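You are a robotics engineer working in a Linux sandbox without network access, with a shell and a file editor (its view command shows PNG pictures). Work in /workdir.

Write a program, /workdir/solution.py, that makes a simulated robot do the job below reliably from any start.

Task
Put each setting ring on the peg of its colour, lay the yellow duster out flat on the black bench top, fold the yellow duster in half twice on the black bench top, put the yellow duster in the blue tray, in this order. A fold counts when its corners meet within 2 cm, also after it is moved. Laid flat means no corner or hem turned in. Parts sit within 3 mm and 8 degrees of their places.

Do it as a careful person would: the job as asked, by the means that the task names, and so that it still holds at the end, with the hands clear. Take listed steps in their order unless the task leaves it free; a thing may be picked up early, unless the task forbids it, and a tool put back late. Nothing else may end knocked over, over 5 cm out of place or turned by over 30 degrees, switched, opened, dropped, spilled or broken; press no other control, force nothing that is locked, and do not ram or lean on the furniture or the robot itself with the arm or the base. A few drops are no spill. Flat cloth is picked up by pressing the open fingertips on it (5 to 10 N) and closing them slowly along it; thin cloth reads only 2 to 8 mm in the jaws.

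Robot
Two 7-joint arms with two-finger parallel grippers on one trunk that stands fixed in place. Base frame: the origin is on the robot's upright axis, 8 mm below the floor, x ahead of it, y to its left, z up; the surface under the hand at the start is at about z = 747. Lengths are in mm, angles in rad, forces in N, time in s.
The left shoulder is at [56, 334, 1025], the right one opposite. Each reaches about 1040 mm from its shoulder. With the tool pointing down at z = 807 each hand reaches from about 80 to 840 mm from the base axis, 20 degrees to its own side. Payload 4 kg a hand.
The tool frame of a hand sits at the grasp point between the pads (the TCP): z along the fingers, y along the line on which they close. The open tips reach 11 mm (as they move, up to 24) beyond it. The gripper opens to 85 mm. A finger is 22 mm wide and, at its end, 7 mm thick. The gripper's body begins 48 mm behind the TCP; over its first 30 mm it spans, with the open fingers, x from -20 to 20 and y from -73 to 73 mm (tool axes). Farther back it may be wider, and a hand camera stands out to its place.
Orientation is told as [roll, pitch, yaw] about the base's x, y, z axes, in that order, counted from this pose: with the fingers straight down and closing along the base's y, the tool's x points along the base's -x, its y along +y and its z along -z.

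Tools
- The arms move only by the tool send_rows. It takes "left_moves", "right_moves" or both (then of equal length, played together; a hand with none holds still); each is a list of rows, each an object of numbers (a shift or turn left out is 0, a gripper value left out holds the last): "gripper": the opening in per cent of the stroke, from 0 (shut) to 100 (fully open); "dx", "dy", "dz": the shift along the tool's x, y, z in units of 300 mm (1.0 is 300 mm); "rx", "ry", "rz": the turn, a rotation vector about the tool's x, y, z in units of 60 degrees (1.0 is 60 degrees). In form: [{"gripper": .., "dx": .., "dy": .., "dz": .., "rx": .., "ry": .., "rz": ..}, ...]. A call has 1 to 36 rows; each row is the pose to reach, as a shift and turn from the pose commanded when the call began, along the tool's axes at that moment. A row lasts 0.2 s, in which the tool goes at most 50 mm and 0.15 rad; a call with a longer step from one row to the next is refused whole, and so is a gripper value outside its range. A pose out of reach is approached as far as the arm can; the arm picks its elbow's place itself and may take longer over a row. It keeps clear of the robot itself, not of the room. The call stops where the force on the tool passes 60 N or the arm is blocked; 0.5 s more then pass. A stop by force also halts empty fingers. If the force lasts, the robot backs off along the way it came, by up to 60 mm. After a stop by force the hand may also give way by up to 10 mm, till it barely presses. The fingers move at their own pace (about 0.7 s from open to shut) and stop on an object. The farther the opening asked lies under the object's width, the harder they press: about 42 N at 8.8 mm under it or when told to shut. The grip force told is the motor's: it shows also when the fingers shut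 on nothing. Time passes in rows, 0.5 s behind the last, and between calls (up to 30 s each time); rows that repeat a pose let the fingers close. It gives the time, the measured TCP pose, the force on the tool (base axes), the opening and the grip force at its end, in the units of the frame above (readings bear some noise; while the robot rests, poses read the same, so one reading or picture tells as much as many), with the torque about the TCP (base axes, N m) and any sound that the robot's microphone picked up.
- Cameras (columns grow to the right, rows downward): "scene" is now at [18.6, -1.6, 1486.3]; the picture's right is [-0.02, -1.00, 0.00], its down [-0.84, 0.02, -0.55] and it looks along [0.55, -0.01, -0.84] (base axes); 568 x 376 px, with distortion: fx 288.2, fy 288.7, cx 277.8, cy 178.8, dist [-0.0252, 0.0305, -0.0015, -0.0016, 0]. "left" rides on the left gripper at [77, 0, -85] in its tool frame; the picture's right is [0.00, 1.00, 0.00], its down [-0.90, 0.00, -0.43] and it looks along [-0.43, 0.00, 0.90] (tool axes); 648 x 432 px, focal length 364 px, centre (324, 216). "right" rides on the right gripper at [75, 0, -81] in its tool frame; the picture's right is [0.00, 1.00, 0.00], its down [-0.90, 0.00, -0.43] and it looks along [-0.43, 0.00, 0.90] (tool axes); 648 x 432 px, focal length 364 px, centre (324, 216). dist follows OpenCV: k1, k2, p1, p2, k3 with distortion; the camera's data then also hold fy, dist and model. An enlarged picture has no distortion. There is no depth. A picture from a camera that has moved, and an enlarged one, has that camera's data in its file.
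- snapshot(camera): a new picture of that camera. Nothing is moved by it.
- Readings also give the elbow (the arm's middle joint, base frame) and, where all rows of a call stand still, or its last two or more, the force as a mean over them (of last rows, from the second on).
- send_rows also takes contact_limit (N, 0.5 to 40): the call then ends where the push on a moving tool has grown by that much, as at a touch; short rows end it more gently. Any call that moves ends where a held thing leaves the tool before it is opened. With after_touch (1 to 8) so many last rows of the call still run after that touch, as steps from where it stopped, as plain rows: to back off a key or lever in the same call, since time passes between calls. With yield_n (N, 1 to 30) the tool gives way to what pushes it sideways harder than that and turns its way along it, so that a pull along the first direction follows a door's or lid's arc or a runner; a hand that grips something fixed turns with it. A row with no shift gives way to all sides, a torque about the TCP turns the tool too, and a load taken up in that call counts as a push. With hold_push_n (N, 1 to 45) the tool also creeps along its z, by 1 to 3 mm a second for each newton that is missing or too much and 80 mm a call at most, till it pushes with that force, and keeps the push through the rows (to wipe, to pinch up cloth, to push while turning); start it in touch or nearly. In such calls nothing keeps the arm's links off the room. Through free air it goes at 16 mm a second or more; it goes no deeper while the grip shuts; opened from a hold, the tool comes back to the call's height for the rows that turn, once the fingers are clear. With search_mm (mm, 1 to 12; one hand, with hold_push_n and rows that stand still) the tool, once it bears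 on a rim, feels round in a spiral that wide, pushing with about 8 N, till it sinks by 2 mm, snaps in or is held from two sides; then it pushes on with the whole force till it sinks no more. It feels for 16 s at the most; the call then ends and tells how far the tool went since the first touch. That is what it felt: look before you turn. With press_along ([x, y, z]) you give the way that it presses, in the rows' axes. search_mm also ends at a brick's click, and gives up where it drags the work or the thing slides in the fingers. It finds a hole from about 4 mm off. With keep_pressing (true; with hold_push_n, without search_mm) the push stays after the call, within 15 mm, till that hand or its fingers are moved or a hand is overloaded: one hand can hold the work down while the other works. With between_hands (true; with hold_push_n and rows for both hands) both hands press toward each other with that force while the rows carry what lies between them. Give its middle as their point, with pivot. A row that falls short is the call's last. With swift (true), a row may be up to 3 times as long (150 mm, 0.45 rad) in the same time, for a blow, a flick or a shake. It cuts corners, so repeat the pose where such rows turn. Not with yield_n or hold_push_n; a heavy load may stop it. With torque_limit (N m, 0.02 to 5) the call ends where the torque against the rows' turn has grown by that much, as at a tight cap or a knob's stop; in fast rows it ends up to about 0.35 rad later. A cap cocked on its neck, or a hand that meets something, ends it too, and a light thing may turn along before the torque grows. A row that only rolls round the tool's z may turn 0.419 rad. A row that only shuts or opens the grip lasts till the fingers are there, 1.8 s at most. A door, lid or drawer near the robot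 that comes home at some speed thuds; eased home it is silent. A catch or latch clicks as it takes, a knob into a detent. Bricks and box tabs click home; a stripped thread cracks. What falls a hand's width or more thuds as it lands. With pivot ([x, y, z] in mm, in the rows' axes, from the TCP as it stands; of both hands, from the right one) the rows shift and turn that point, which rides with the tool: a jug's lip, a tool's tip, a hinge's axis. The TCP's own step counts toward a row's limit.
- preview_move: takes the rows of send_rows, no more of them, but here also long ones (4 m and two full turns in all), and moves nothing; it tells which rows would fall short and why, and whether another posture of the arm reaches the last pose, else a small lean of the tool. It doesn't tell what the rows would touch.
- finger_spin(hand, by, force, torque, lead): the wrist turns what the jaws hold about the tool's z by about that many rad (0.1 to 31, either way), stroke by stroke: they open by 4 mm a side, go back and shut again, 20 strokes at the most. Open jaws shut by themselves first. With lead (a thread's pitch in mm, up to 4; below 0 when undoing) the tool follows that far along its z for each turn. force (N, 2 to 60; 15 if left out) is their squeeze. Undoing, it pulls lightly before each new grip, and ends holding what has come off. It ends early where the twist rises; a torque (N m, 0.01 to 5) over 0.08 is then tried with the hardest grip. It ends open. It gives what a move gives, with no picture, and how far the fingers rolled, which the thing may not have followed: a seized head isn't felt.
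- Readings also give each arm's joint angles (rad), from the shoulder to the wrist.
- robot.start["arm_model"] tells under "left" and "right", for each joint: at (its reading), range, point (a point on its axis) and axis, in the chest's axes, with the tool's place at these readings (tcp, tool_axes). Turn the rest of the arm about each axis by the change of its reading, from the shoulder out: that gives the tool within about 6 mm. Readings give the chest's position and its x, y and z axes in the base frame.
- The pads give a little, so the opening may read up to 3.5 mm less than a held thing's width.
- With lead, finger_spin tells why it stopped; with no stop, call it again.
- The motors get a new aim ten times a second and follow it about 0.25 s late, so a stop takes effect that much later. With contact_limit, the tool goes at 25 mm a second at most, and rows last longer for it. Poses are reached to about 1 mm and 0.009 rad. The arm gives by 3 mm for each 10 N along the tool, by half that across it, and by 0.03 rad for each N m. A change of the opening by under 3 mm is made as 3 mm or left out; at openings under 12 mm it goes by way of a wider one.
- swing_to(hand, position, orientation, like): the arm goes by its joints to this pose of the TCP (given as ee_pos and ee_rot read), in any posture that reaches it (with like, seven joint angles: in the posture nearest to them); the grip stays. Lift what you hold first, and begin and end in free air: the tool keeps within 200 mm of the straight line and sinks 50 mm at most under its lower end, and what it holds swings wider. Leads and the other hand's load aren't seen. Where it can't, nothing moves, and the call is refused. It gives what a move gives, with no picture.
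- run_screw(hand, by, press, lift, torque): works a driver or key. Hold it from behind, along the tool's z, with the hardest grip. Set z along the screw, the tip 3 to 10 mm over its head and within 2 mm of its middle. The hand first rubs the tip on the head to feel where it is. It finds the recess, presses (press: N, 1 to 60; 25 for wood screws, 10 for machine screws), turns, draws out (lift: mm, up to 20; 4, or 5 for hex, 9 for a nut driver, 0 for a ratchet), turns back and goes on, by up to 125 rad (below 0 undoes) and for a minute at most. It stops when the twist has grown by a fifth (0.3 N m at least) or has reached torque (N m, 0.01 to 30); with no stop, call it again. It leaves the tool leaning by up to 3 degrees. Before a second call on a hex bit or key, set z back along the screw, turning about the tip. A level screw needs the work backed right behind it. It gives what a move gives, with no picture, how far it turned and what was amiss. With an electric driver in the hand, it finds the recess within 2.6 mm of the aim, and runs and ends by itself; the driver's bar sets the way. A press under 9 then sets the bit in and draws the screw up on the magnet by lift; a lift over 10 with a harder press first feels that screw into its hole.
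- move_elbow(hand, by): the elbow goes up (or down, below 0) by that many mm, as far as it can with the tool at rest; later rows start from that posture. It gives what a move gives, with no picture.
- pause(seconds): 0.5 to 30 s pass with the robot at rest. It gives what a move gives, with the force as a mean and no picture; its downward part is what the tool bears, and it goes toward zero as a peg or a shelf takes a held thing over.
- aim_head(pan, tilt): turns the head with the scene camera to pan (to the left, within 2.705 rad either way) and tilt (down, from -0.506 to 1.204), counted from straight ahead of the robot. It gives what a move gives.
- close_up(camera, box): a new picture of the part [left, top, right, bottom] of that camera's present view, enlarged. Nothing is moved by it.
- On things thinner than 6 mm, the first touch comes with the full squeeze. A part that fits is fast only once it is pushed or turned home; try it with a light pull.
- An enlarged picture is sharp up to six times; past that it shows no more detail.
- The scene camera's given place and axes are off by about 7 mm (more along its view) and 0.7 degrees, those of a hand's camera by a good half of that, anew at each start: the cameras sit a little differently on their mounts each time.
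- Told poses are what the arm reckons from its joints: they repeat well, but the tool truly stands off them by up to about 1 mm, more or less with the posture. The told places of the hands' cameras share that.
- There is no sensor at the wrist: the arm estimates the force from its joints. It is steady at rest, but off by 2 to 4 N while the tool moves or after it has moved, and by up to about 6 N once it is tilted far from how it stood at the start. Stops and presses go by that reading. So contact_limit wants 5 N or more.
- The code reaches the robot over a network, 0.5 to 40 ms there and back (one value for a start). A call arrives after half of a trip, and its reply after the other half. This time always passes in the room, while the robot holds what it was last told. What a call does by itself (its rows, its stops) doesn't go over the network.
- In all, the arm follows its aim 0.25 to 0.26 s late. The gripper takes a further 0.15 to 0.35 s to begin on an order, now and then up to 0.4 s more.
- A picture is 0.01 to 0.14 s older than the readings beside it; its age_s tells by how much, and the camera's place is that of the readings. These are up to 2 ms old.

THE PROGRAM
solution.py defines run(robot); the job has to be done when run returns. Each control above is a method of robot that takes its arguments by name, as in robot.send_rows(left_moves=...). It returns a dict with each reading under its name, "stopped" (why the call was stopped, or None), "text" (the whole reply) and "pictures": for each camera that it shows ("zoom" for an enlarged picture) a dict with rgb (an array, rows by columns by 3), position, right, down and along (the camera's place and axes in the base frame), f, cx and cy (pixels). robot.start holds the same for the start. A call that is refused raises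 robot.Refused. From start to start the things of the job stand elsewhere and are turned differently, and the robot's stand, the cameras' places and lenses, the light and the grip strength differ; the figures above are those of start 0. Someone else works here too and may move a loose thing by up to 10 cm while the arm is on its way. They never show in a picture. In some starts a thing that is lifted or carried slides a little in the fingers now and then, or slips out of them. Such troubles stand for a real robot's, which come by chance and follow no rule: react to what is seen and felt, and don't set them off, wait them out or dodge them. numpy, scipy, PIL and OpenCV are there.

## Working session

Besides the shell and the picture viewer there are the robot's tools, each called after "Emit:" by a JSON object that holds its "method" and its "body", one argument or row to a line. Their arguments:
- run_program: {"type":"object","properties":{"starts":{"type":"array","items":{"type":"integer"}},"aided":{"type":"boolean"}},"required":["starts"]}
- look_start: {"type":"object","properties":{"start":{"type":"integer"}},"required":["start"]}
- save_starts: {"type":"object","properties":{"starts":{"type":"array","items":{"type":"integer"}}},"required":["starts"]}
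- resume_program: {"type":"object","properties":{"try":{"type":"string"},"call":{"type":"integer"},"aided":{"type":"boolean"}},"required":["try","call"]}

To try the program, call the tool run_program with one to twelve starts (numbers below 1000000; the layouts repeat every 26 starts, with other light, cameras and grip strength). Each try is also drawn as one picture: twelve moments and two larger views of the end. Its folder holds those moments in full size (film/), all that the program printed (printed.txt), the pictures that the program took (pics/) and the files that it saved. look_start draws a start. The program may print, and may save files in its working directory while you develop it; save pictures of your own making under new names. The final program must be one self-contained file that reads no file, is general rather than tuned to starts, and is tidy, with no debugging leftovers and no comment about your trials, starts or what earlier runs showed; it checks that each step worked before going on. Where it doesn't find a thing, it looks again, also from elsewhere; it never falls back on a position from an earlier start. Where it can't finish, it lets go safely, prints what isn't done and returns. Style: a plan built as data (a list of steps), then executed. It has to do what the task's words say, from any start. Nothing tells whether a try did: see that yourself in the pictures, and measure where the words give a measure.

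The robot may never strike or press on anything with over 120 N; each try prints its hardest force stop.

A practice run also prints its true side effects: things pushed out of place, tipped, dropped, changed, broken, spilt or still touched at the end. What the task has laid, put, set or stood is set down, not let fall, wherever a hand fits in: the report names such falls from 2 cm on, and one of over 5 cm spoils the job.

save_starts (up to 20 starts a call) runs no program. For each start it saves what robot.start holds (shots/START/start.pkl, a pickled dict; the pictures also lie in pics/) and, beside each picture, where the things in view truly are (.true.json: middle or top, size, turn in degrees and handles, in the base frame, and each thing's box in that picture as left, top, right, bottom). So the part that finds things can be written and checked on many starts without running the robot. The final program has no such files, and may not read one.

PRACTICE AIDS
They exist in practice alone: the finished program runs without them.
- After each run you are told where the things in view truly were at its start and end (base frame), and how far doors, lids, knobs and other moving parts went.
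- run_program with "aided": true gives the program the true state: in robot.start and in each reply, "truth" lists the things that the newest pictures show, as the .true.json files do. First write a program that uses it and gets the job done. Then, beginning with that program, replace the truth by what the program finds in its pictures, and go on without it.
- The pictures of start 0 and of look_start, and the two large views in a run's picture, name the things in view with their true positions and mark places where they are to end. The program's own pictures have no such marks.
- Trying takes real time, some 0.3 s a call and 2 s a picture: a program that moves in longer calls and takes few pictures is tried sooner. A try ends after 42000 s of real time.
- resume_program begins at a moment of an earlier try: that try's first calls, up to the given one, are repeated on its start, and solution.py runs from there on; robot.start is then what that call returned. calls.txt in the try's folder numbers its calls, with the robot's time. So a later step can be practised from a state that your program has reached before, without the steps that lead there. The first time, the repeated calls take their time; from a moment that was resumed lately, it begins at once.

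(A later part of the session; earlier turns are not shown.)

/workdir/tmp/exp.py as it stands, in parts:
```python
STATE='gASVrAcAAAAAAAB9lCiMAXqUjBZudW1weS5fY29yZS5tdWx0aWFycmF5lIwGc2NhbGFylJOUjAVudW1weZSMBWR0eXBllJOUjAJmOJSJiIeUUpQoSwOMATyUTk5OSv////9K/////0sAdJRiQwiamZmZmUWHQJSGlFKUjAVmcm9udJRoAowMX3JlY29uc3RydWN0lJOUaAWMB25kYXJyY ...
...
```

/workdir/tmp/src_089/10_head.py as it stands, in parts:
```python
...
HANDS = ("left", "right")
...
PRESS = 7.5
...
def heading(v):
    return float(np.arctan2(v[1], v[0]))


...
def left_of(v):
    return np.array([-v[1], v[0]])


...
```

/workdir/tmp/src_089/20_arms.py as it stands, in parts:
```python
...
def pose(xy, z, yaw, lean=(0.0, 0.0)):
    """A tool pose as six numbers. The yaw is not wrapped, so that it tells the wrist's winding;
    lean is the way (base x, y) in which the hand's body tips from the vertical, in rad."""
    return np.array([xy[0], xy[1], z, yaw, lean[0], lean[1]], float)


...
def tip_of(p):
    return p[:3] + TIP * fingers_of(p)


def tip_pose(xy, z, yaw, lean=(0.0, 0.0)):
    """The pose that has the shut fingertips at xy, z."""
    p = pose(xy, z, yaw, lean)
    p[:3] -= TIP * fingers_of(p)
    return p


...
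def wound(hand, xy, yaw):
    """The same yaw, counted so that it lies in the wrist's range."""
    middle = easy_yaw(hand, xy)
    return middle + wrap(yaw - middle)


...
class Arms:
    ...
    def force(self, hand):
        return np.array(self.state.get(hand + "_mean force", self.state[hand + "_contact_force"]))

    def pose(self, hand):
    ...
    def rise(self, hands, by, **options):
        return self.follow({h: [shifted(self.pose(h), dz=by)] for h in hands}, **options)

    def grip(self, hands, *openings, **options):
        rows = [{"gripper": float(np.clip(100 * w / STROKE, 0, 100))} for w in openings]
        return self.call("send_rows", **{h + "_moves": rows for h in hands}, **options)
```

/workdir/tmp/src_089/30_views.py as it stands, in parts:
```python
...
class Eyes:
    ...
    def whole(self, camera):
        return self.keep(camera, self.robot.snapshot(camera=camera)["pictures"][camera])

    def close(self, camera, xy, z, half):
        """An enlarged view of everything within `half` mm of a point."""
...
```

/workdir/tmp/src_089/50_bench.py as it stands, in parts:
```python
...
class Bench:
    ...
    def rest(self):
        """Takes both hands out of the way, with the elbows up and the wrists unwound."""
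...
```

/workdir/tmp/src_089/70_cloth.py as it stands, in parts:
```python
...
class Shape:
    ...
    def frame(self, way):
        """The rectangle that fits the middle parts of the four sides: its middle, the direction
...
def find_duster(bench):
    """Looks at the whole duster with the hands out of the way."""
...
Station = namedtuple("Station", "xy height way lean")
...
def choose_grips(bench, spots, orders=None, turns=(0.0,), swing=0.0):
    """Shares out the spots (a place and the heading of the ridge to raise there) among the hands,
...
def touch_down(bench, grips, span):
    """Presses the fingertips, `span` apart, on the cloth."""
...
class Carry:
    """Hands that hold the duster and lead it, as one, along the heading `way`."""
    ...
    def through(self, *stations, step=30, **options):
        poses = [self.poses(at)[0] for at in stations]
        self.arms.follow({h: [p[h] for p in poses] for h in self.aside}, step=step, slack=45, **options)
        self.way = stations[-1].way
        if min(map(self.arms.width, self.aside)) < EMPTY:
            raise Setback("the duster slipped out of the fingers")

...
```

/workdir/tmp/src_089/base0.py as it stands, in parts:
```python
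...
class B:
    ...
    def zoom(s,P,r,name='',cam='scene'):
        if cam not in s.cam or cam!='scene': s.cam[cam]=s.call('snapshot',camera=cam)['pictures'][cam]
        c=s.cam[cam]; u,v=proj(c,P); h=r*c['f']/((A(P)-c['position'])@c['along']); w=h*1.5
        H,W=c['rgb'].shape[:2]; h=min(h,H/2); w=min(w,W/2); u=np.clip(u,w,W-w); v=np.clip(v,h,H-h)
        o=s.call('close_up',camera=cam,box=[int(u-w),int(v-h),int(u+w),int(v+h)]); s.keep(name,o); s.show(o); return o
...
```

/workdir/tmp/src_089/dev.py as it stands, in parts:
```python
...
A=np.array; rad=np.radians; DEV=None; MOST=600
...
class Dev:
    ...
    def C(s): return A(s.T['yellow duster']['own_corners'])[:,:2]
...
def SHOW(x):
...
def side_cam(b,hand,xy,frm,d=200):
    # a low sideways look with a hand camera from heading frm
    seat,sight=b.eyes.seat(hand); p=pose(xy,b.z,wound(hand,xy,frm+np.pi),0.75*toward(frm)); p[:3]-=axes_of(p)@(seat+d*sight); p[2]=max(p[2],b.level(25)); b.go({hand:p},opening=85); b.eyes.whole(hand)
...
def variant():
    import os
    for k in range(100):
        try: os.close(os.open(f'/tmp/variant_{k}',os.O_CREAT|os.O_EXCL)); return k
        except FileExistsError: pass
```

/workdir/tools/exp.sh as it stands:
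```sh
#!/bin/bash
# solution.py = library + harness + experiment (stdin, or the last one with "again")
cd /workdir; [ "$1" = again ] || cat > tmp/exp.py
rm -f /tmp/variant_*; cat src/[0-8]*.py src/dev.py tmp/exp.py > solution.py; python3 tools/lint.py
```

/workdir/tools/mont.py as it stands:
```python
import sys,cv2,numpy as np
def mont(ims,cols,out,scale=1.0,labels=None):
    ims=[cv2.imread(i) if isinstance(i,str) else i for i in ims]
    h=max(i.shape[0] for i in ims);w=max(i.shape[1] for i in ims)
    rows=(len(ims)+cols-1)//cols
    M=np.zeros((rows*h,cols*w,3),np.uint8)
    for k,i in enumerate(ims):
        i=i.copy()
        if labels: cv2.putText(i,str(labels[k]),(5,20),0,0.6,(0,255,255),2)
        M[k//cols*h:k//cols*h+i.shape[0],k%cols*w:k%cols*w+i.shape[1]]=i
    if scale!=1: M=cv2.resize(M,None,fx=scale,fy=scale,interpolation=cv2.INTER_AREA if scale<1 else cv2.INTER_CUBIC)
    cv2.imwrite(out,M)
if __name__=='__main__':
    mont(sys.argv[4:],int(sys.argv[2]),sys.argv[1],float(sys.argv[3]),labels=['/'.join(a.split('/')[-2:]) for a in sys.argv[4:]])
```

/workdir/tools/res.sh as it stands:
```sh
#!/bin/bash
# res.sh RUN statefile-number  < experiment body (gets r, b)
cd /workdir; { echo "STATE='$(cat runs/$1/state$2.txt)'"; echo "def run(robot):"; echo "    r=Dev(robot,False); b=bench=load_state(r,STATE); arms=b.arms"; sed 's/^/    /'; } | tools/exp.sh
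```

Emit:
{"method": "resume_program", "body": {
  "try": "089_start86",
  "call": 237,
  "aided": true
}}

```text
start 86: the program ran to its end; ended at 461 s after 35 calls; force stops 0; side effects: none; picture: runs/092_start86/film.png
truly, at the start (base frame, mm): wooden peg stand middle [624.0, 130.0, 764.0], turned -124.0 degrees; white-banded setting ring middle [511.0, 290.0, 752.0], turned -84.0 degrees; blue-banded setting ring middle [461.0, 189.0, 752.0], turned 108.0 degrees; green-banded setting ring middle [716.0, 340.0, 752.0], turned -166.0 degrees; red-banded setting ring middle [413.0, 70.0, 752.0], turned -103.0 degrees; yellow duster middle [774.0, -171.0, 764.0], its own corners [[715.0, -105.0, 748.0], [644.0, -203.0, 746.0], [850.0, -207.0, 746.0], [871.0, -85.0, 746.0]], 28% lying open; black bench top top [651.0, -173.0, 745.0], turned -96.0 degrees; tray top [638.0, -469.0, 749.0], turned -127.0 degrees; blue tray middle [638.0, -469.0, 758.0], turned -127.0 degrees
truly, at the end (base frame, mm): wooden peg stand middle [623.0, 130.0, 764.0], turned -124.0 degrees; white-banded setting ring middle [671.0, 200.0, 770.0], turned -57.0 degrees; blue-banded setting ring middle [642.0, 159.0, 770.0], turned -149.0 degrees; green-banded setting ring middle [612.0, 114.0, 770.0], turned -154.0 degrees; red-banded setting ring middle [578.0, 64.0, 770.0], turned -54.0 degrees; yellow duster middle [413.0, 52.0, 750.0], its own corners [[343.0, 150.0, 751.0], [340.0, 145.0, 751.0], [324.0, 132.0, 746.0], [341.0, 145.0, 749.0]], 26% lying open; black bench top top [651.0, -173.0, 745.0], turned -96.0 degrees; tray top [638.0, -469.0, 749.0], turned -127.0 degrees; brass thumb nut middle [486.0, 622.0, 753.0], turned -96.0 degrees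; blue tray middle [638.0, -469.0, 758.0], turned -127.0 degrees; orange rubber stop middle [611.0, 559.0, 754.0], turned -96.0 degrees; blue push knob middle [488.0, 692.0, 758.0], turned -96.0 degrees
variant 1
pinched [4.3, 3.5] [[298, -46, 2], [301, -50, 1], [601, -48, 1], [593, -44, 1]]
bite [4.1, 4.9] [[298, -46, 2], [300, -50, 1], [604, -51, 1], [594, -46, 1]]
bite [3.5, 4.1] [[298, -46, 2], [300, -50, 1], [606, -53, 1], [593, -45, 1]]
bite [4.3, 5.2] [[297, -46, 2], [299, -50, 1], [608, -55, 1], [594, -47, 1]]
60 [4.3, 5.2] [[322, -42, 2], [324, -46, 1], [583, -55, 1], [571, -47, 1]]
190 [4.3, 5.2] [[450, -40, 45], [452, -46, 43], [459, -60, 26], [474, -51, 44]]
st [4.3, 4.9] [[343, 150, 6], [340, 145, 6], [324, 132, 1], [341, 145, 4]]
[5, 21, 21, 5, 26, 2]
```

Emit:
{"method": "resume_program", "body": {
  "try": "089_start86",
  "call": 237,
  "aided": true
}}

```text
start 86: the program ran to its end; ended at 441 s after 18 calls; force stops 0; side effects: none; picture: runs/093_start86/film.png
truly, at the start (base frame, mm): wooden peg stand middle [624.0, 130.0, 764.0], turned -124.0 degrees; white-banded setting ring middle [511.0, 290.0, 752.0], turned -84.0 degrees; blue-banded setting ring middle [461.0, 189.0, 752.0], turned 108.0 degrees; green-banded setting ring middle [716.0, 340.0, 752.0], turned -166.0 degrees; red-banded setting ring middle [413.0, 70.0, 752.0], turned -103.0 degrees; yellow duster middle [774.0, -171.0, 764.0], its own corners [[715.0, -105.0, 748.0], [644.0, -203.0, 746.0], [850.0, -207.0, 746.0], [871.0, -85.0, 746.0]], 28% lying open; black bench top top [651.0, -173.0, 745.0], turned -96.0 degrees; tray top [638.0, -469.0, 749.0], turned -127.0 degrees; blue tray middle [638.0, -469.0, 758.0], turned -127.0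 degrees
truly, at the end (base frame, mm): wooden peg stand middle [623.0, 130.0, 764.0], turned -124.0 degrees; white-banded setting ring middle [671.0, 200.0, 770.0], turned -57.0 degrees; blue-banded setting ring middle [642.0, 159.0, 770.0], turned -149.0 degrees; green-banded setting ring middle [612.0, 114.0, 770.0], turned -154.0 degrees; red-banded setting ring middle [578.0, 64.0, 770.0], turned -54.0 degrees; yellow duster middle [414.0, 50.0, 749.0], its own corners [[335.0, 144.0, 750.0], [334.0, 139.0, 749.0], [337.0, 141.0, 749.0], [340.0, 142.0, 747.0]], 26% lying open; black bench top top [651.0, -173.0, 745.0], turned -96.0 degrees; tray top [638.0, -469.0, 749.0], turned -127.0 degrees; brass thumb nut middle [486.0, 622.0, 753.0], turned -96.0 degrees; blue tray middle [638.0, -469.0, 758.0], turned -127.0 degrees; orange rubber stop middle [611.0, 559.0, 754.0], turned -96.0 degrees; blue push knob middle [488.0, 692.0, 758.0], turned -96.0 degrees
variant 2
pinched [3.5, 3.2] [[299, -45, 2], [301, -49, 1], [595, -43, 1], [591, -42, 1]]
[5, 3, 3, 6, 3, 7]
```

```bash
cd /workdir; export PYTHONPATH=$PYTHONPATH:tools; python3 tools/mont.py tmp/a.png 4 0.7 runs/092_start86/w0*.png runs/091_start86/w0*.png
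```

```text
(no output)
```

View /workdir/tmp/a.png

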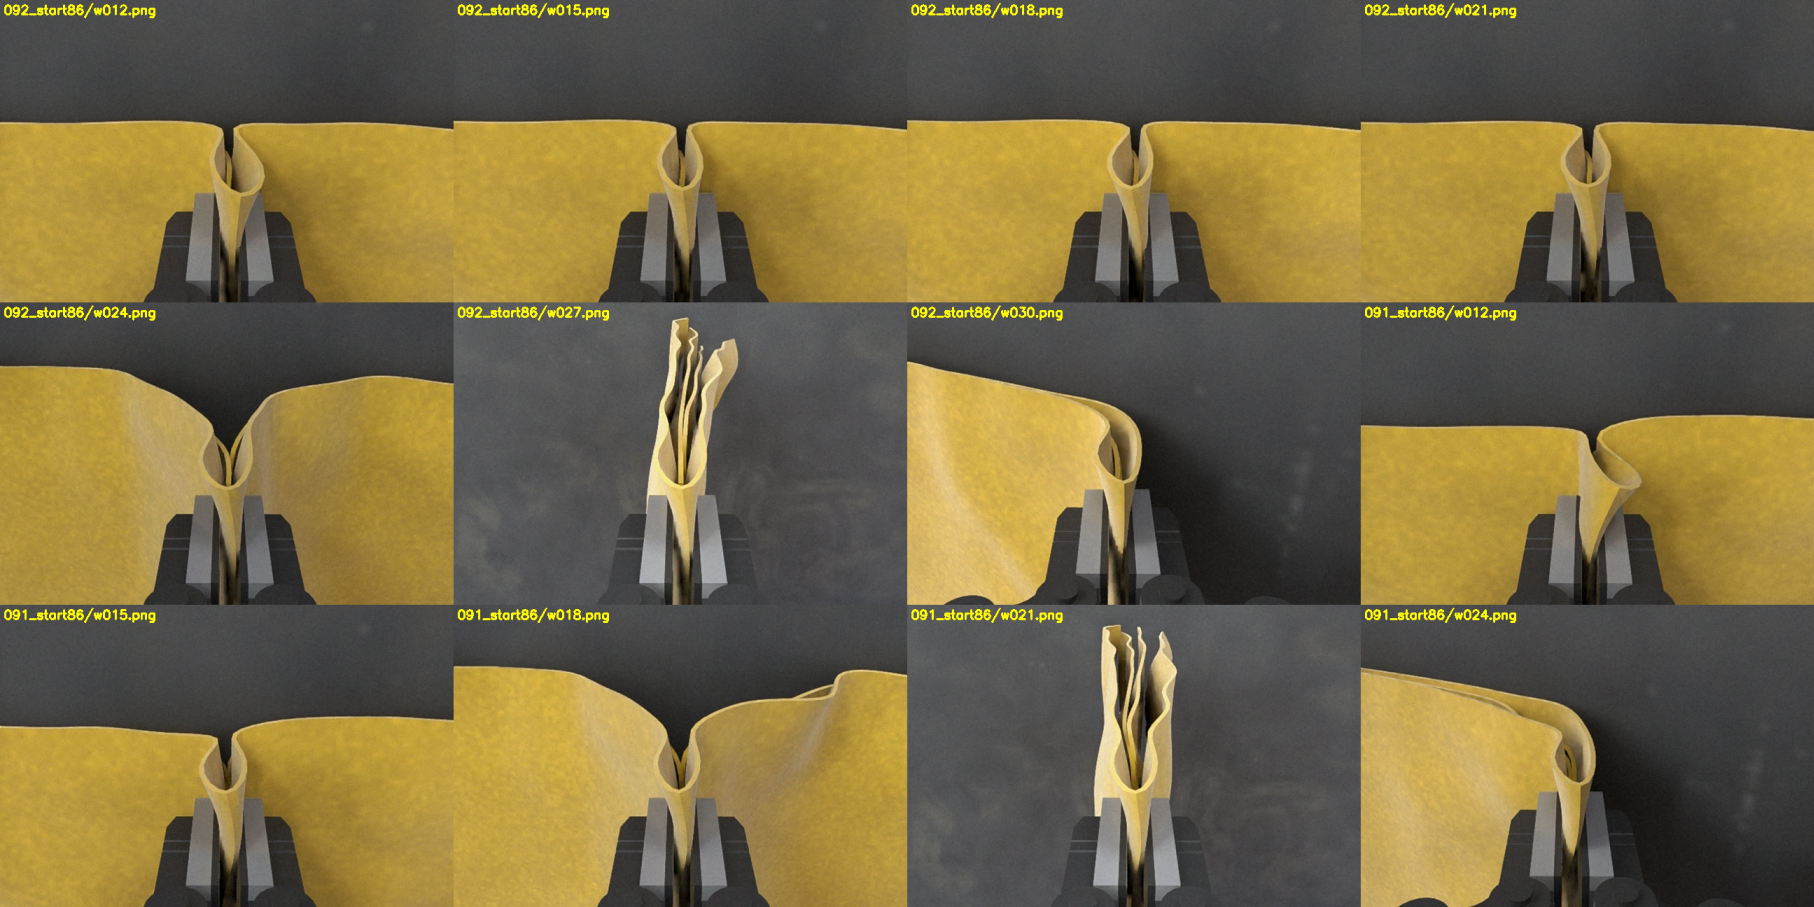

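```bash
cd /workdir; export PYTHONPATH=$PYTHONPATH:tools; ls runs | cut -c1-3 | uniq -c | awk '$1>1' | tr '\n' ' '; python3 tools/lay.py 060 061 062 063 064 065 066 067 068 069 070 071 072 073 074 078 2>&1 | tail -70
```

```text
      8 027       2 028       2 029       4 037       4 038       4 039       6 040       8 041       8 050       8 065       8 073      10 074      10 078      10 089 
65/ 28 n1 [4.1, 4.3]  pre  -1,  9  -1,  2 | F2   1, -7  -2,  4  -2,  1 = 11 | [7.9]  T  -4,  8  -9, 15  -8, 13 = 17
65/ 29 n4 [9.1, 8.8]  pre -16, 16  -4,  0 | F2  23,-11  -4, 20  -5, -2 = 41 | [6.8]  T  20, -8  -3, 18  -6, -2 = 35
65/ 30 n1 [4.0, 3.1]  pre   1,  7  -6,  6 | F2  -7,-11  -7, -2  -1,  0 = 16 | [7.9]  T -10, -3  -7,  0  -2,  2 = 14
65/ 32 n1 [3.6, 3.6]  pre   1,  6  -1,  4 | F2 -13,  2 -15, 11  -1,  0 = 18 | [9.6]  T -13, 18 -16, 23  -4,  6 = 28
65/ 34 n1 [4.0, 4.0]  pre  -9,  7   0,  1 | F2  -5,  8  -5,  7  -3,  8 = 14 | [11.2] T  -3,  8  -6,  7  -4,  9 = 12
65/ 39 n3 [4.9, 3.6]  pre -11,  8  20, 17 | F2  18,  0  -4, 14   4, 22 = 27 | [10.4] T  18,  5  -4, 12   3, 23 = 24
73/ 29 n1 [3.9, 3.6]  pre -11,  6   4,  3 | F2  -4,  5  -9,  7  -6, 10 = 12 | [3.6]  T   1,  7  -7,  6  -4,  9 = 10
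73/ 33 n1 [4.4, 3.7]  pre  -1,  4  -2,  4 | F2  -4,  3  -5,  6  -5,  5 = 11 | [3.2]  T  -1,  7  -4,  6  -4,  4 = 11
73/ 35 n1 [3.9, 3.9]  pre -14,  6  20, 54 | F2   9, -1  -7,  4  -2,  7 = 17 | [5.9]  T  18, 11  -2, 13  -1,  6 = 22
73/ 36 n1 [4.0, 3.5]  pre   0,  8  -1,  3 | F2  -2, -5  -3,  3  -3,  3 =  9 | [3.5]  T  -1,  0  -5,  4  -4,  1 =  8
73/ 38 n1 [3.6, 3.6]  pre -14,  5   6,  1 | F2   2,  7 -26, 31  -1,  6 = 41
73/ 38 n1 [3.6, 3.6]  pre   2,  1  -4, 19 | F2  -1, -1  -5,  7 -19, 18 = 31
73/ 38 n1 [3.6, 3.6]  pre   5,  3  -5, 17 | F2  -7,  2  -8, 13  -8, 13 = 16 | [4.0]  T  -6,  5  -7, 12  -7, 11 = 15
73/ 39 n2 [4.0, 3.2]  pre  -3,  5   0,  8 | F2   4, -3  -2,  3  -3, 12 = 19 | [3.6]  T   2, -1  -2,  1  -4, 11 = 15
73/ 40 n1 [4.3, 3.7]  pre -14,  5   3, 17 | F2  13, -5  -2,  0   0,  9 = 19 | [8.4]  T  16,  3   0,  2   2,  7 = 17
74/ 27 n3 [4.0, 3.6]  pre  -4,  8   1,  1 | F2   8,-14  -8,  2   9, -9 = 23
74/ 52 n1 [4.1, 4.1]  pre  -3,  5  -3,  3 | F2   2, -1  -2,  3  -2, -1 =  6 | [3.7]  T   6,  1  -2,  3  -2, -1 =  9
74/ 53 n1 [4.4, 3.3]  pre   5,  7  -2,  3 | F2  -8, -2  -7, 18  -5,  2 = 20 | [4.4]  T   1,  2  -7, 20  -4,  4 = 22
74/ 54 n1 [3.6, 3.6]  pre   3,  5  -2,  8 | F2 -15, 12 -13, 17 -11,  6 = 22 | [3.2]  T -16, 15 -16, 17 -13,  5 = 24
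74/ 56 n1 [3.6, 3.6]  pre  -8, 13   2,  4 | F2  -5,  1 -11,  7   0,  4 = 13 | [2.8]  T   3,  6 -11,  9   1,  4 = 15
74/ 57 n1 [4.0, 4.5]  pre  -7,  7   0,  5 | F2   7, -6  -5,  4  -3,  7 = 20 | [3.5]  T   6, -1  -6,  2  -2,  4 = 13
74/ 58 n1 [4.3, 3.6]  pre  -8, -1  51,  0 | F2  -1, 28 -15, 32   4,  6 = 36
74/ 60 n1 [3.5, 3.1]  pre  -6,  6   1,  4 | F2  -3,  3  -4,  4  -1,  6 =  8 | [4.3]  T  14,  7  -1,  8   0,  6 = 17
74/ 60 n3 [3.9, 6.6]  pre   6,  0 -18,  7 | F2 -12, -2 -18,  4 -20, 11 = 23 | [4.3]  T -14, 12 -20, 15 -22, 13 = 25
74/ 63 n1 [3.9, 3.2]  pre  -2,  7  -3,  2 | F2  -2,  0  -5,  7  -4, -1 = 10 | [3.7]  T   0,  5  -6,  9  -4,  0 = 11
74/ 67 n1 [4.0, 3.6]  pre -14, 17  18, 19 | F2   2,  8 -18, 28   9, 22 = 35
78/ 55 n1 [4.1, 3.7]  pre -12, 15   0,  1 | F2  -1,  0  -1,  3  -1,  3 = 12 | [3.7]  T   2,  4  -2,  4   0,  3 = 13
78/ 59 n1 [3.9, 3.9]  pre   1,  2  -5,  4 | F2  -2,  1  -3,  4  -4,  1 =  8 | [3.1]  T   1,  7  -2,  6  -3,  2 = 11
78/ 61 n1 [4.0, 4.4]  pre -14, 10   8,  4 | F2   4, -2  -3,  3  -2, 10 = 14 | [4.0]  T  16,  3   0,  5   0,  9 = 17
78/ 62 n1 [3.6, 3.6]  pre   0,  7  -1,  1 | F2  -1, -4  -4,  2  -3,  1 =  7 | [3.1]  T   2,  3  -5,  5  -3,  1 =  8
78/ 64 n1 [4.1, 3.7]  pre -12, 16   3,  5 | F2   0,  2  -5,  4  -1,  8 =  8 | [3.7]  T   1,  6  -5,  5  -1,  6 =  9
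78/ 65 n3 [4.1, 4.3]  pre  -7,  7  17, 15 | F2   1, 25 -10,  7  11, 19 = 26 | [3.6]  T   0, 18 -10,  8  11, 19 = 24
78/ 66 n1 [4.5, 3.1]  pre -12, 15   5,  3 | F2  -4, 10 -34, 39  -2,  6 = 51
78/ 66 n1 [3.8, 3.8]  pre   3,  6 -18, -2 | F2  -3, -5 -16, 17 -18, 14 = 26
78/ 84 n1 [3.5, 3.1]  pre   4,  4  -6,  4 | F2  -7,  1  -5,  5  -3,  1 = 13 | [3.1]  T  -3,  6  -4,  7  -3,  1 = 11
mean  -2, -1  -6,  6  -3,  5 sd   7,  5   4,  5   5,  5 | transfer adds   4,  5   0,  2   0, -1 sd   5,  3   2,  3   1,  1
```

```bash
cd /workdir; ls runs/078_start66/state*; tools/res.sh 078_start66 187 <<'X'
def corners():
    b.eyes.close('scene',middle,b.z,260); return A(r.T['yellow duster']['own_corners'])[:,:2]
shape=find_duster(b)
middle, ahead, _, width = shape.frame(0); L=left_of(ahead)
for off in (0,95,-95):
    xy=middle+off*ahead+(width/2-31)*L
    p=tip_pose(xy,b.z,wound('right',xy,heading(L)))
    grips={'right':p}
    touch_down(b,grips,63)
    side_cam(b,'left',xy+31*L,heading(L),210); b.eyes.whole('left')
    C0=corners(); zoom(b,'left',xy+31*L,50,8)
    for ws in ([54],[45],[36],[27,18],[0,0]):
        arms.grip(grips,*ws,hold_push_n=PRESS); print(off,ws,arms.width('right'),arms.force('right')[2],(corners()-C0)@ahead); zoom(b,'left',xy+31*L,50,8)
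    arms.grip(grips,20,35,50,63,63,hold_push_n=PRESS); print('open',(corners()-C0)@ahead)
    b.rest()
find_duster(b)
X
```

```text
runs/078_start66/state109.txt
runs/078_start66/state143.txt
runs/078_start66/state164.txt
runs/078_start66/state187.txt
runs/078_start66/state200.txt
runs/078_start66/state238.txt
runs/078_start66/state343.txt
runs/078_start66/state364.txt
runs/078_start66/state378.txt
runs/078_start66/state391.txt
runs/078_start66/state518.txt
runs/078_start66/state538.txt
runs/078_start66/state560.txt
```

Emit:
{"method": "resume_program", "body": {
  "try": "078_start66",
  "call": 187,
  "aided": true
}}

```text
start 66: the program ran to its end; ended at 405 s after 89 calls; force stops 0; side effects: none; picture: runs/094_start66/film.png
truly, at the start (base frame, mm): wooden peg stand middle [782.0, 269.0, 768.0], turned -66.0 degrees; white-banded setting ring middle [505.0, 34.0, 756.0], turned -17.0 degrees; blue-banded setting ring middle [599.0, 357.0, 756.0], turned 52.0 degrees; green-banded setting ring middle [665.0, 415.0, 756.0], turned 0.0 degrees; red-banded setting ring middle [473.0, 92.0, 756.0], turned -71.0 degrees; yellow duster middle [704.0, -37.0, 766.0], its own corners [[630.0, -11.0, 750.0], [610.0, -136.0, 750.0], [755.0, -22.0, 750.0], [707.0, 117.0, 754.0]], 27% lying open; black bench top top [645.0, -54.0, 749.0], turned -86.0 degrees; tray top [741.0, -383.0, 753.0], turned -81.0 degrees; blue tray middle [741.0, -383.0, 761.0], turned -81.0 degrees
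truly, at the end (base frame, mm): wooden peg stand middle [781.0, 269.0, 768.0], turned -66.0 degrees; white-banded setting ring middle [747.0, 346.0, 774.0], turned -20.0 degrees; blue-banded setting ring middle [767.0, 301.0, 774.0], turned 24.0 degrees; green-banded setting ring middle [789.0, 251.0, 774.0], turned -32.0 degrees; red-banded setting ring middle [813.0, 196.0, 774.0], turned -62.0 degrees; yellow duster middle [446.0, 71.0, 752.0], its own corners [[598.0, 165.0, 751.0], [600.0, 160.0, 751.0], [279.0, 151.0, 755.0], [299.0, 170.0, 750.0]], 48% lying open; black bench top top [645.0, -54.0, 749.0], turned -86.0 degrees; tray top [741.0, -383.0, 753.0], turned -81.0 degrees; brass thumb nut middle [357.0, 704.0, 757.0], turned -86.0 degrees; orange rubber stop middle [489.0, 662.0, 757.0], turned -86.0 degrees
0 [54] 54.9 7.7 [-3. -3.  5.  6.]
0 [45] 45.8 9.6 [-8. -8. 10. 11.]
0 [36] 37.1 8.5 [-14. -14.  15.  16.]
0 [27, 18] 18.9 8.36 [-23. -23.  25.  27.]
0 [0, 0] 3.5 7.58 [-33. -30.  25.  39.]
open [-22. -19.  12.  26.]
95 [54] 53.9 7.4 [-4. -4. -1. -2.]
95 [45] 45.1 8.7 [-10.  -8.  -3.  -4.]
95 [36] 36.0 8.8 [-16. -13.  -4.  -6.]
95 [27, 18] 17.8 8.6 [-20. -14.  -4.  -6.]
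95 [0, 0] 8.0 8.75 [-24. -12.   1.  -2.]
open [-1.  3.  2.  1.]
-95 [54] 55.3 10.4 [0. 0. 5. 5.]
-95 [45] 45.8 8.0 [ 1.  1. 10. 10.]
-95 [36] 36.8 8.5 [ 1.  1. 15. 14.]
-95 [27, 18] 18.5 7.83 [ 2.  2. 26. 27.]
-95 [0, 0] 3.5 7.65 [-0. -0. 40. 35.]
open [-1. -1.  4.  2.]
```

```bash
cd /workdir; export PYTHONPATH=$PYTHONPATH:tools; python3 tools/mont.py tmp/a.png 6 0.52 runs/094_start66/w0*.png; grep "^>> .*send_" runs/094_start66/log.txt | cut -c1-150 | head -14
```

```text
>> 6 send_ 17 3s t328.6 | r [445.0, 116.6, 820.7] y90 F[-1.1, -0.4, -0.4] w63.3 e-62 j-2.3
>> 7 send_ 10 2s t331.1 | r [446.0, 117.3, 775.4] y90 F[-2.4, -0.3, -0.9] w63.3 e-50 j-2.3
>> 9 send_ 3 3s t332.3 | r [446.7, 118.2, 769.3] y90 F[-2.27, -1.36, 1.88] w63.7 e-49 j-2.3
>> 10 send_ 16 12s t336.9 | l [449.7, 230.8, 815.4] y-90 F[0.7, 1.3, -0.2] w85.0 e397 j-0.4
>> 15 send_ 1 5s t338.1 | r [447.2, 118.8, 771.0] y90 F[-2.0, -1.1, 7.7] w54.9 e-50 j-2.3
>> 18 send_ 1 5s t339.3 | r [447.0, 119.8, 772.6] y90 F[-2.9, -1.8, 9.6] w45.8 e-50 j-2.3
>> 21 send_ 1 5s t340.5 | r [446.5, 119.6, 773.9] y90 F[-2.3, -0.5, 8.5] w37.1 e-50 j-2.3
>> 24 send_ 2 6s t342.1 | r [446.8, 119.6, 775.3] y90 F[-2.85, -0.83, 8.36] w18.9 e-50 j-2.3
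>> 27 send_ 2 11s t344.1 | r [448.5, 119.0, 775.3] y90 F[-1.08, -0.16, 7.58] w3.5 e-51 j-2.3
>> 30 send_ 5 10s t346.7 | r [446.9, 117.8, 768.9] y90 F[-1.02, -0.56, 5.59] w63.7 e-50 j-2.3
>> 32 send_ 18 4s t350.9 | l [331.0, 400.2, 1030.3] y180 F[-0.6, 0.2, 0.3] w85.0 e333 j0.3 | r [327.7, -398.8, 1030.9] y180 F[0.2, 0.9, 0.1] w62.6 e-3
>> 33 send_ 17 2s t355.1 | r [541.3, 116.6, 819.0] y90 F[-1.3, -0.2, -0.7] w63.3 e-50 j-2.1
>> 34 send_ 10 3s t357.6 | r [541.2, 116.8, 775.4] y90 F[-1.3, -0.3, 1.1] w63.3 e-41 j-2.1
>> 36 send_ 3 3s t358.8 | r [541.8, 116.8, 769.5] y90 F[-1.24, -0.43, 0.85] w63.3 e-40 j-2.1
```

View /workdir/tmp/a.png

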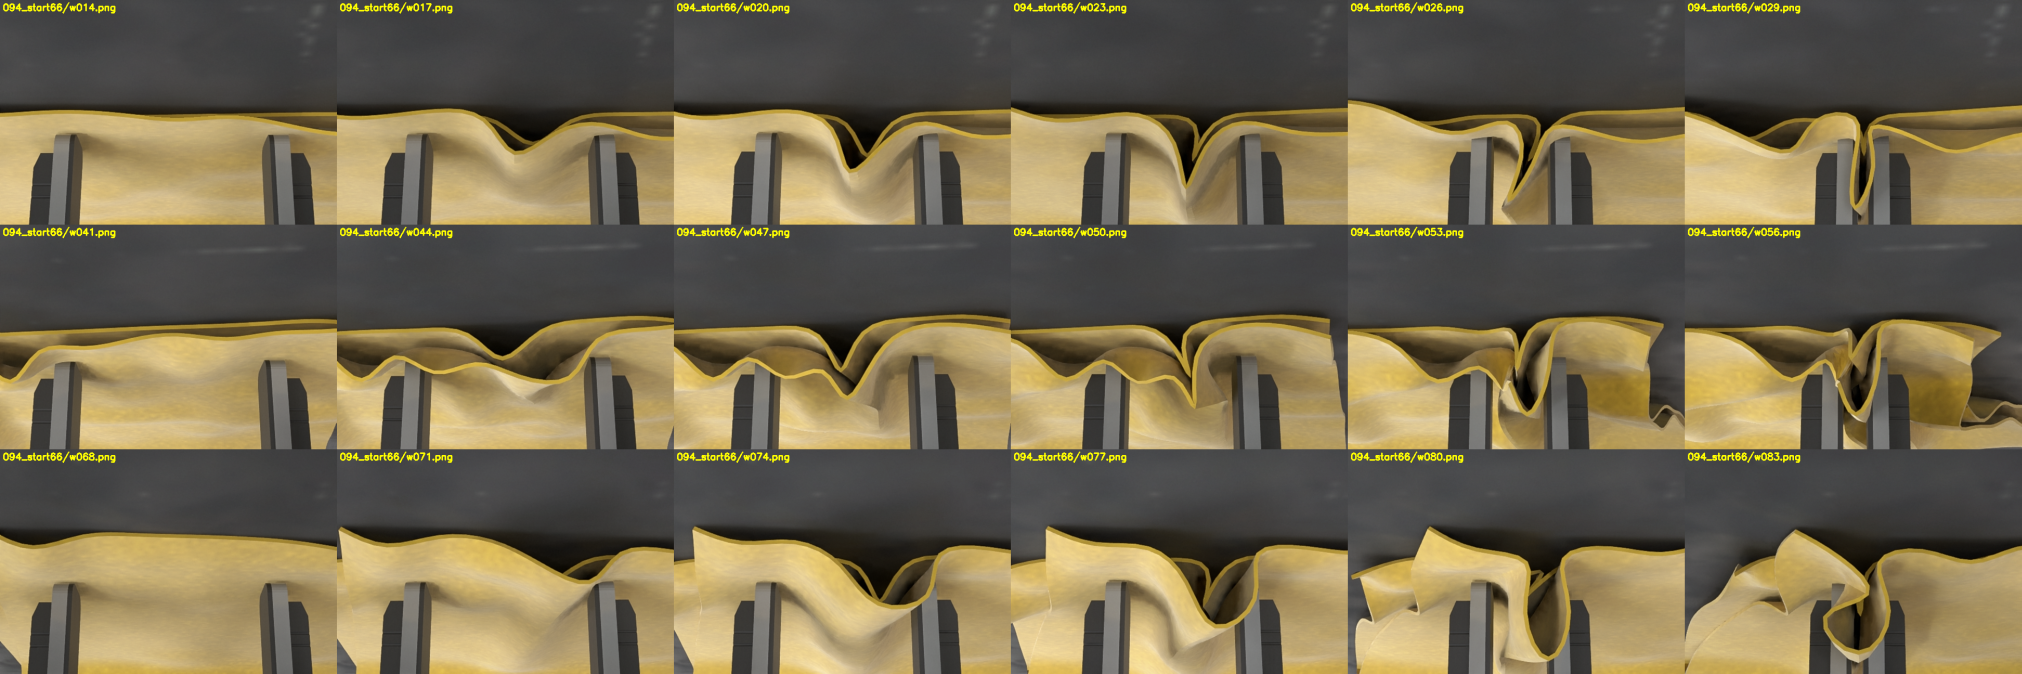

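```bash
cd /workdir; grep -h "^SECOND_FOLD\|^FIRST_FOLD" tmp/src_07*/78_fold.py; cat > tmp/pinch_exp.py <<'X'
k=variant(); span,upto,rise,off=V[k]
shape=find_duster(b); C0=A(r.T['yellow duster']['own_corners'])
middle, ahead, _, width = shape.frame(0); L=left_of(ahead)
far=(C0[:,:2]-middle)@ahead>0; inner=np.isin(range(4),INNER)
order=[np.flatnonzero((far==x)&(inner==y))[0] for x,y in((0,0),(0,1),(1,1),(1,0))]
true_mid=C0[order[1:3],:2].mean(0)
middle = middle - [2.5, 0] + (0.5+off) * ahead
aside = (width / 2 - 31) * L
grips = choose_grips(b, [(middle + side * aside, heading(aside)) for side in (1, -1)])
touch_down(b,grips,span)
if upto==0: arms.grip(grips, *np.arange(span, 12, -9), 0, 0, 0, hold_push_n=PRESS)
else:
    arms.grip(grips, *np.linspace(span, upto, int(round((span-upto)/9))+1), upto, hold_push_n=PRESS)
    arms.rise(grips,rise); arms.grip(grips,0,0)
carry=Carry(b,grips,heading(ahead))
carry.through(Station(carry.start,60,carry.way,0),Station(carry.start,190,carry.way,0))
SHOW(b.eyes.close('left',tip_of(arms.pose('left'))[:2]+[0,15],tip_of(arms.pose('left'))[2],45))
b.eyes.whole('scene'); C=A(r.T['yellow duster']['own_corners'])[order]
ln=np.linalg.norm(C-tip_of(arms.pose('left')),axis=1); y=(C[:,:2]-carry.start)@L
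print('RES',V[k],'aim',round((carry.start-true_mid)@ahead,1),[arms.width(h) for h in HANDS],'len',ln.round(),'y',y.round())
X
cat > tools/pe.sh <<'X'
#!/bin/bash
# pe.sh RUN STATE INNER V
{ echo "INNER=$3; V=$4"; cat /workdir/tmp/pinch_exp.py; } | /workdir/tools/res.sh $1 $2
X
chmod +x tools/pe.sh; tools/pe.sh 089_start86 237 "[1,2]" "[(63,22,6,0),(63,22,6,3),(63,22,6,-3),(63,0,0,3)]"
```

```text
FIRST_FOLD = Pinch(50, 40, 3, 2.75), Pinch(72, 34, 3, 3.5), Pinch(60, 48, 3, np.inf)
SECOND_FOLD = Pinch(31, 63, 1, 5.4), Pinch(22, 57, 1, 5.4), Pinch(31, 71, 1, np.inf)
FIRST_FOLD = Pinch(50, 40, 3, 3.5), Pinch(72, 34, 3, np.inf)
SECOND_FOLD = Pinch(31, 63, 2, 5.4), Pinch(22, 57, 2, 5.4), Pinch(31, 71, 2, np.inf)
```

Emit:
{"method": "resume_program", "body": {
  "try": "089_start86",
  "call": 237,
  "aided": true
}}

```text
start 86: the program ran to its end; ended at 433 s after 15 calls; force stops 0; side effects: gc cloth is still touched; picture: runs/095_start86/film.png
truly, at the start (base frame, mm): wooden peg stand middle [624.0, 130.0, 764.0], turned -124.0 degrees; white-banded setting ring middle [511.0, 290.0, 752.0], turned -84.0 degrees; blue-banded setting ring middle [461.0, 189.0, 752.0], turned 108.0 degrees; green-banded setting ring middle [716.0, 340.0, 752.0], turned -166.0 degrees; red-banded setting ring middle [413.0, 70.0, 752.0], turned -103.0 degrees; yellow duster middle [774.0, -171.0, 764.0], its own corners [[715.0, -105.0, 748.0], [644.0, -203.0, 746.0], [850.0, -207.0, 746.0], [871.0, -85.0, 746.0]], 28% lying open; black bench top top [651.0, -173.0, 745.0], turned -96.0 degrees; tray top [638.0, -469.0, 749.0], turned -127.0 degrees; blue tray middle [638.0, -469.0, 758.0], turned -127.0 degrees
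truly, at the end (base frame, mm): wooden peg stand middle [623.0, 130.0, 764.0], turned -124.0 degrees; white-banded setting ring middle [671.0, 200.0, 770.0], turned -57.0 degrees; blue-banded setting ring middle [642.0, 159.0, 770.0], turned -149.0 degrees; green-banded setting ring middle [612.0, 114.0, 770.0], turned -154.0 degrees; red-banded setting ring middle [578.0, 64.0, 770.0], turned -54.0 degrees; yellow duster middle [446.0, -128.0, 869.0], its own corners [[439.0, -42.0, 788.0], [440.0, -48.0, 784.0], [447.0, -46.0, 782.0], [461.0, -48.0, 787.0]], 5% lying open; black bench top top [651.0, -173.0, 745.0], turned -96.0 degrees; tray top [638.0, -469.0, 749.0], turned -127.0 degrees; blue tray middle [638.0, -469.0, 758.0], turned -127.0 degrees
RES (63, 22, 6, 0) aim -2.7 [3.5, 4.1] len [149. 152. 154. 150.] y [89. 83. 85. 83.]
```

Emit:
{"method": "resume_program", "body": {
  "try": "089_start86",
  "call": 237,
  "aided": true
}}

```text
start 86: the program ran to its end; ended at 434 s after 15 calls; force stops 0; side effects: gc cloth is still touched; picture: runs/096_start86/film.png
truly, at the start (base frame, mm): wooden peg stand middle [624.0, 130.0, 764.0], turned -124.0 degrees; white-banded setting ring middle [511.0, 290.0, 752.0], turned -84.0 degrees; blue-banded setting ring middle [461.0, 189.0, 752.0], turned 108.0 degrees; green-banded setting ring middle [716.0, 340.0, 752.0], turned -166.0 degrees; red-banded setting ring middle [413.0, 70.0, 752.0], turned -103.0 degrees; yellow duster middle [774.0, -171.0, 764.0], its own corners [[715.0, -105.0, 748.0], [644.0, -203.0, 746.0], [850.0, -207.0, 746.0], [871.0, -85.0, 746.0]], 28% lying open; black bench top top [651.0, -173.0, 745.0], turned -96.0 degrees; tray top [638.0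, -469.0, 749.0], turned -127.0 degrees; blue tray middle [638.0, -469.0, 758.0], turned -127.0 degrees
truly, at the end (base frame, mm): wooden peg stand middle [623.0, 130.0, 764.0], turned -124.0 degrees; white-banded setting ring middle [671.0, 200.0, 770.0], turned -57.0 degrees; blue-banded setting ring middle [642.0, 159.0, 770.0], turned -149.0 degrees; green-banded setting ring middle [612.0, 114.0, 770.0], turned -154.0 degrees; red-banded setting ring middle [578.0, 64.0, 770.0], turned -54.0 degrees; yellow duster middle [451.0, -127.0, 870.0], its own corners [[445.0, -40.0, 789.0], [447.0, -45.0, 786.0], [453.0, -45.0, 784.0], [461.0, -45.0, 789.0]], 5% lying open; black bench top top [651.0, -173.0, 745.0], turned -96.0 degrees; tray top [638.0, -469.0, 749.0], turned -127.0 degrees; blue tray middle [638.0, -469.0, 758.0], turned -127.0 degrees
RES (63, 22, 6, 3) aim -0.1 [4.1, 4.1] len [149. 151. 153. 148.] y [91. 86. 86. 85.]
```

Emit:
{"method": "resume_program", "body": {
  "try": "089_start86",
  "call": 237,
  "aided": true
}}

```text
start 86: the program ran to its end; ended at 434 s after 15 calls; force stops 0; side effects: gc cloth is still touched; picture: runs/097_start86/film.png
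truly, at the start (base frame, mm): wooden peg stand middle [624.0, 130.0, 764.0], turned -124.0 degrees; white-banded setting ring middle [511.0, 290.0, 752.0], turned -84.0 degrees; blue-banded setting ring middle [461.0, 189.0, 752.0], turned 108.0 degrees; green-banded setting ring middle [716.0, 340.0, 752.0], turned -166.0 degrees; red-banded setting ring middle [413.0, 70.0, 752.0], turned -103.0 degrees; yellow duster middle [774.0, -171.0, 764.0], its own corners [[715.0, -105.0, 748.0], [644.0, -203.0, 746.0], [850.0, -207.0, 746.0], [871.0, -85.0, 746.0]], 28% lying open; black bench top top [651.0, -173.0, 745.0], turned -96.0 degrees; tray top [638.0, -469.0, 749.0], turned -127.0 degrees; blue tray middle [638.0, -469.0, 758.0], turned -127.0 degrees
truly, at the end (base frame, mm): wooden peg stand middle [623.0, 130.0, 764.0], turned -124.0 degrees; white-banded setting ring middle [671.0, 200.0, 770.0], turned -57.0 degrees; blue-banded setting ring middle [642.0, 159.0, 770.0], turned -149.0 degrees; green-banded setting ring middle [612.0, 114.0, 770.0], turned -154.0 degrees; red-banded setting ring middle [578.0, 64.0, 770.0], turned -54.0 degrees; yellow duster middle [446.0, -132.0, 869.0], its own corners [[452.0, -48.0, 789.0], [441.0, -73.0, 773.0], [451.0, -58.0, 772.0], [465.0, -50.0, 788.0]], 7% lying open; black bench top top [651.0, -173.0, 745.0], turned -96.0 degrees; tray top [638.0, -469.0, 749.0], turned -127.0 degrees; blue tray middle [638.0, -469.0, 758.0], turned -127.0 degrees
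RES (63, 22, 6, -3) aim -5.9 [3.5, 4.1] len [148. 162. 163. 150.] y [83. 58. 73. 81.]
```

Emit:
{"method": "resume_program", "body": {
  "try": "089_start86",
  "call": 237,
  "aided": true
}}

```text
start 86: the program ran to its end; ended at 429 s after 13 calls; force stops 0; side effects: gc cloth is still touched; picture: runs/098_start86/film.png
truly, at the start (base frame, mm): wooden peg stand middle [624.0, 130.0, 764.0], turned -124.0 degrees; white-banded setting ring middle [511.0, 290.0, 752.0], turned -84.0 degrees; blue-banded setting ring middle [461.0, 189.0, 752.0], turned 108.0 degrees; green-banded setting ring middle [716.0, 340.0, 752.0], turned -166.0 degrees; red-banded setting ring middle [413.0, 70.0, 752.0], turned -103.0 degrees; yellow duster middle [774.0, -171.0, 764.0], its own corners [[715.0, -105.0, 748.0], [644.0, -203.0, 746.0], [850.0, -207.0, 746.0], [871.0, -85.0, 746.0]], 28% lying open; black bench top top [651.0, -173.0, 745.0], turned -96.0 degrees; tray top [638.0, -469.0, 749.0], turned -127.0 degrees; blue tray middle [638.0, -469.0, 758.0], turned -127.0 degrees
truly, at the end (base frame, mm): wooden peg stand middle [623.0, 130.0, 764.0], turned -124.0 degrees; white-banded setting ring middle [671.0, 200.0, 770.0], turned -57.0 degrees; blue-banded setting ring middle [642.0, 159.0, 770.0], turned -149.0 degrees; green-banded setting ring middle [612.0, 114.0, 770.0], turned -154.0 degrees; red-banded setting ring middle [578.0, 64.0, 770.0], turned -54.0 degrees; yellow duster middle [451.0, -129.0, 868.0], its own corners [[449.0, -46.0, 784.0], [451.0, -51.0, 782.0], [457.0, -45.0, 781.0], [471.0, -47.0, 788.0]], 6% lying open; black bench top top [651.0, -173.0, 745.0], turned -96.0 degrees; tray top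 [638.0, -469.0, 749.0], turned -127.0 degrees; blue tray middle [638.0, -469.0, 758.0], turned -127.0 degrees
RES (63, 0, 0, 3) aim 0.5 [3.5, 3.5] len [148. 149. 151. 145.] y [85. 80. 86. 84.]
```

```bash
cd /workdir; export PYTHONPATH=$PYTHONPATH:tools; python3 tools/mont.py tmp/a.png 2 1 runs/09[5-8]_start86/w0*.png; grep "^>>" runs/097_start86/log.txt | cut -c1-190
```

```text
>> 1 snapshot {'camera': 'scene'}
>> 2 snapshot {'camera': 'left'}
>> 3 snapshot {'camera': 'right'}
>> 4 snapshot {'camera': 'scene'}
>> 5 close_up {'camera': 'scene', 'box': [225, 152, 418, 281]}
>> 6 send_ 16 3s t418.1 | l [445.2, -70.1, 818.5] y-89 F[1.8, 0.2, 0.4] w63.2 e76 j-2.2 | r [444.4, -190.3, 818.4] y91 F[1.4, 0.5, -3.9] w63.2 e-287 j-2.1
>> 7 send_ 10 3s t420.6 | l [442.6, -70.6, 771.1] y-89 F[0.4, 0.7, 0.0] w63.2 e63 j-2.2 | r [445.5, -192.1, 772.3] y91 F[0.9, 0.9, -1.4] w63.2 e-277 j-2.1
>> 8 close_up {'camera': 'scene', 'box': [195, 139, 449, 307]}
>> 9 send_ 3 4s t421.8 | l [443.4, -71.0, 765.7] y-89 F[0.36, 0.45, 3.21] w63.5 e61 j-2.2 | r [446.2, -192.1, 764.9] y91 F[0.36, -0.64, 2.35] w64.1 e-274 j-2.1
>> 10 send_ 7 18s t425.1 | l [443.4, -71.8, 771.8] y-89 F[-0.2, 0.36, 8.97] w21.2 e62 j-2.2 | r [446.8, -190.9, 771.4] y91 F[-0.75, -0.57, 9.03] w20.9 e-278 j-2.1
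>> 11 send_ 1 3s t425.8 | l [443.6, -70.0, 773.5] y-89 F[1.7, -0.4, -0.5] w20.9 e63 j-2.2 | r [445.2, -192.3, 772.1] y91 F[0.5, -0.4, -1.3] w20.0 e-278 j-2.1
>> 12 send_ 2 25s t431.5 | l [443.4, -70.5, 773.6] y-89 F[1.26, 0.61, 1.12] w3.5 e64 j-2.2 | r [445.4, -192.1, 772.6] y91 F[0.49, -0.2, -1.17] w4.1 e-278 j-2.1
>> 13 send_ 7 12s t433.5 | l [443.5, -70.4, 959.3] y-89 F[1.9, -0.3, -0.5] w3.5 e115 j-2.2 | r [445.0, -191.0, 959.6] y91 F[0.1, -0.5, -2.3] w4.1 e-313 j-2.0
>> 14 close_up {'camera': 'left', 'box': [153, 104, 503, 338]}
>> 15 snapshot {'camera': 'scene'}
```

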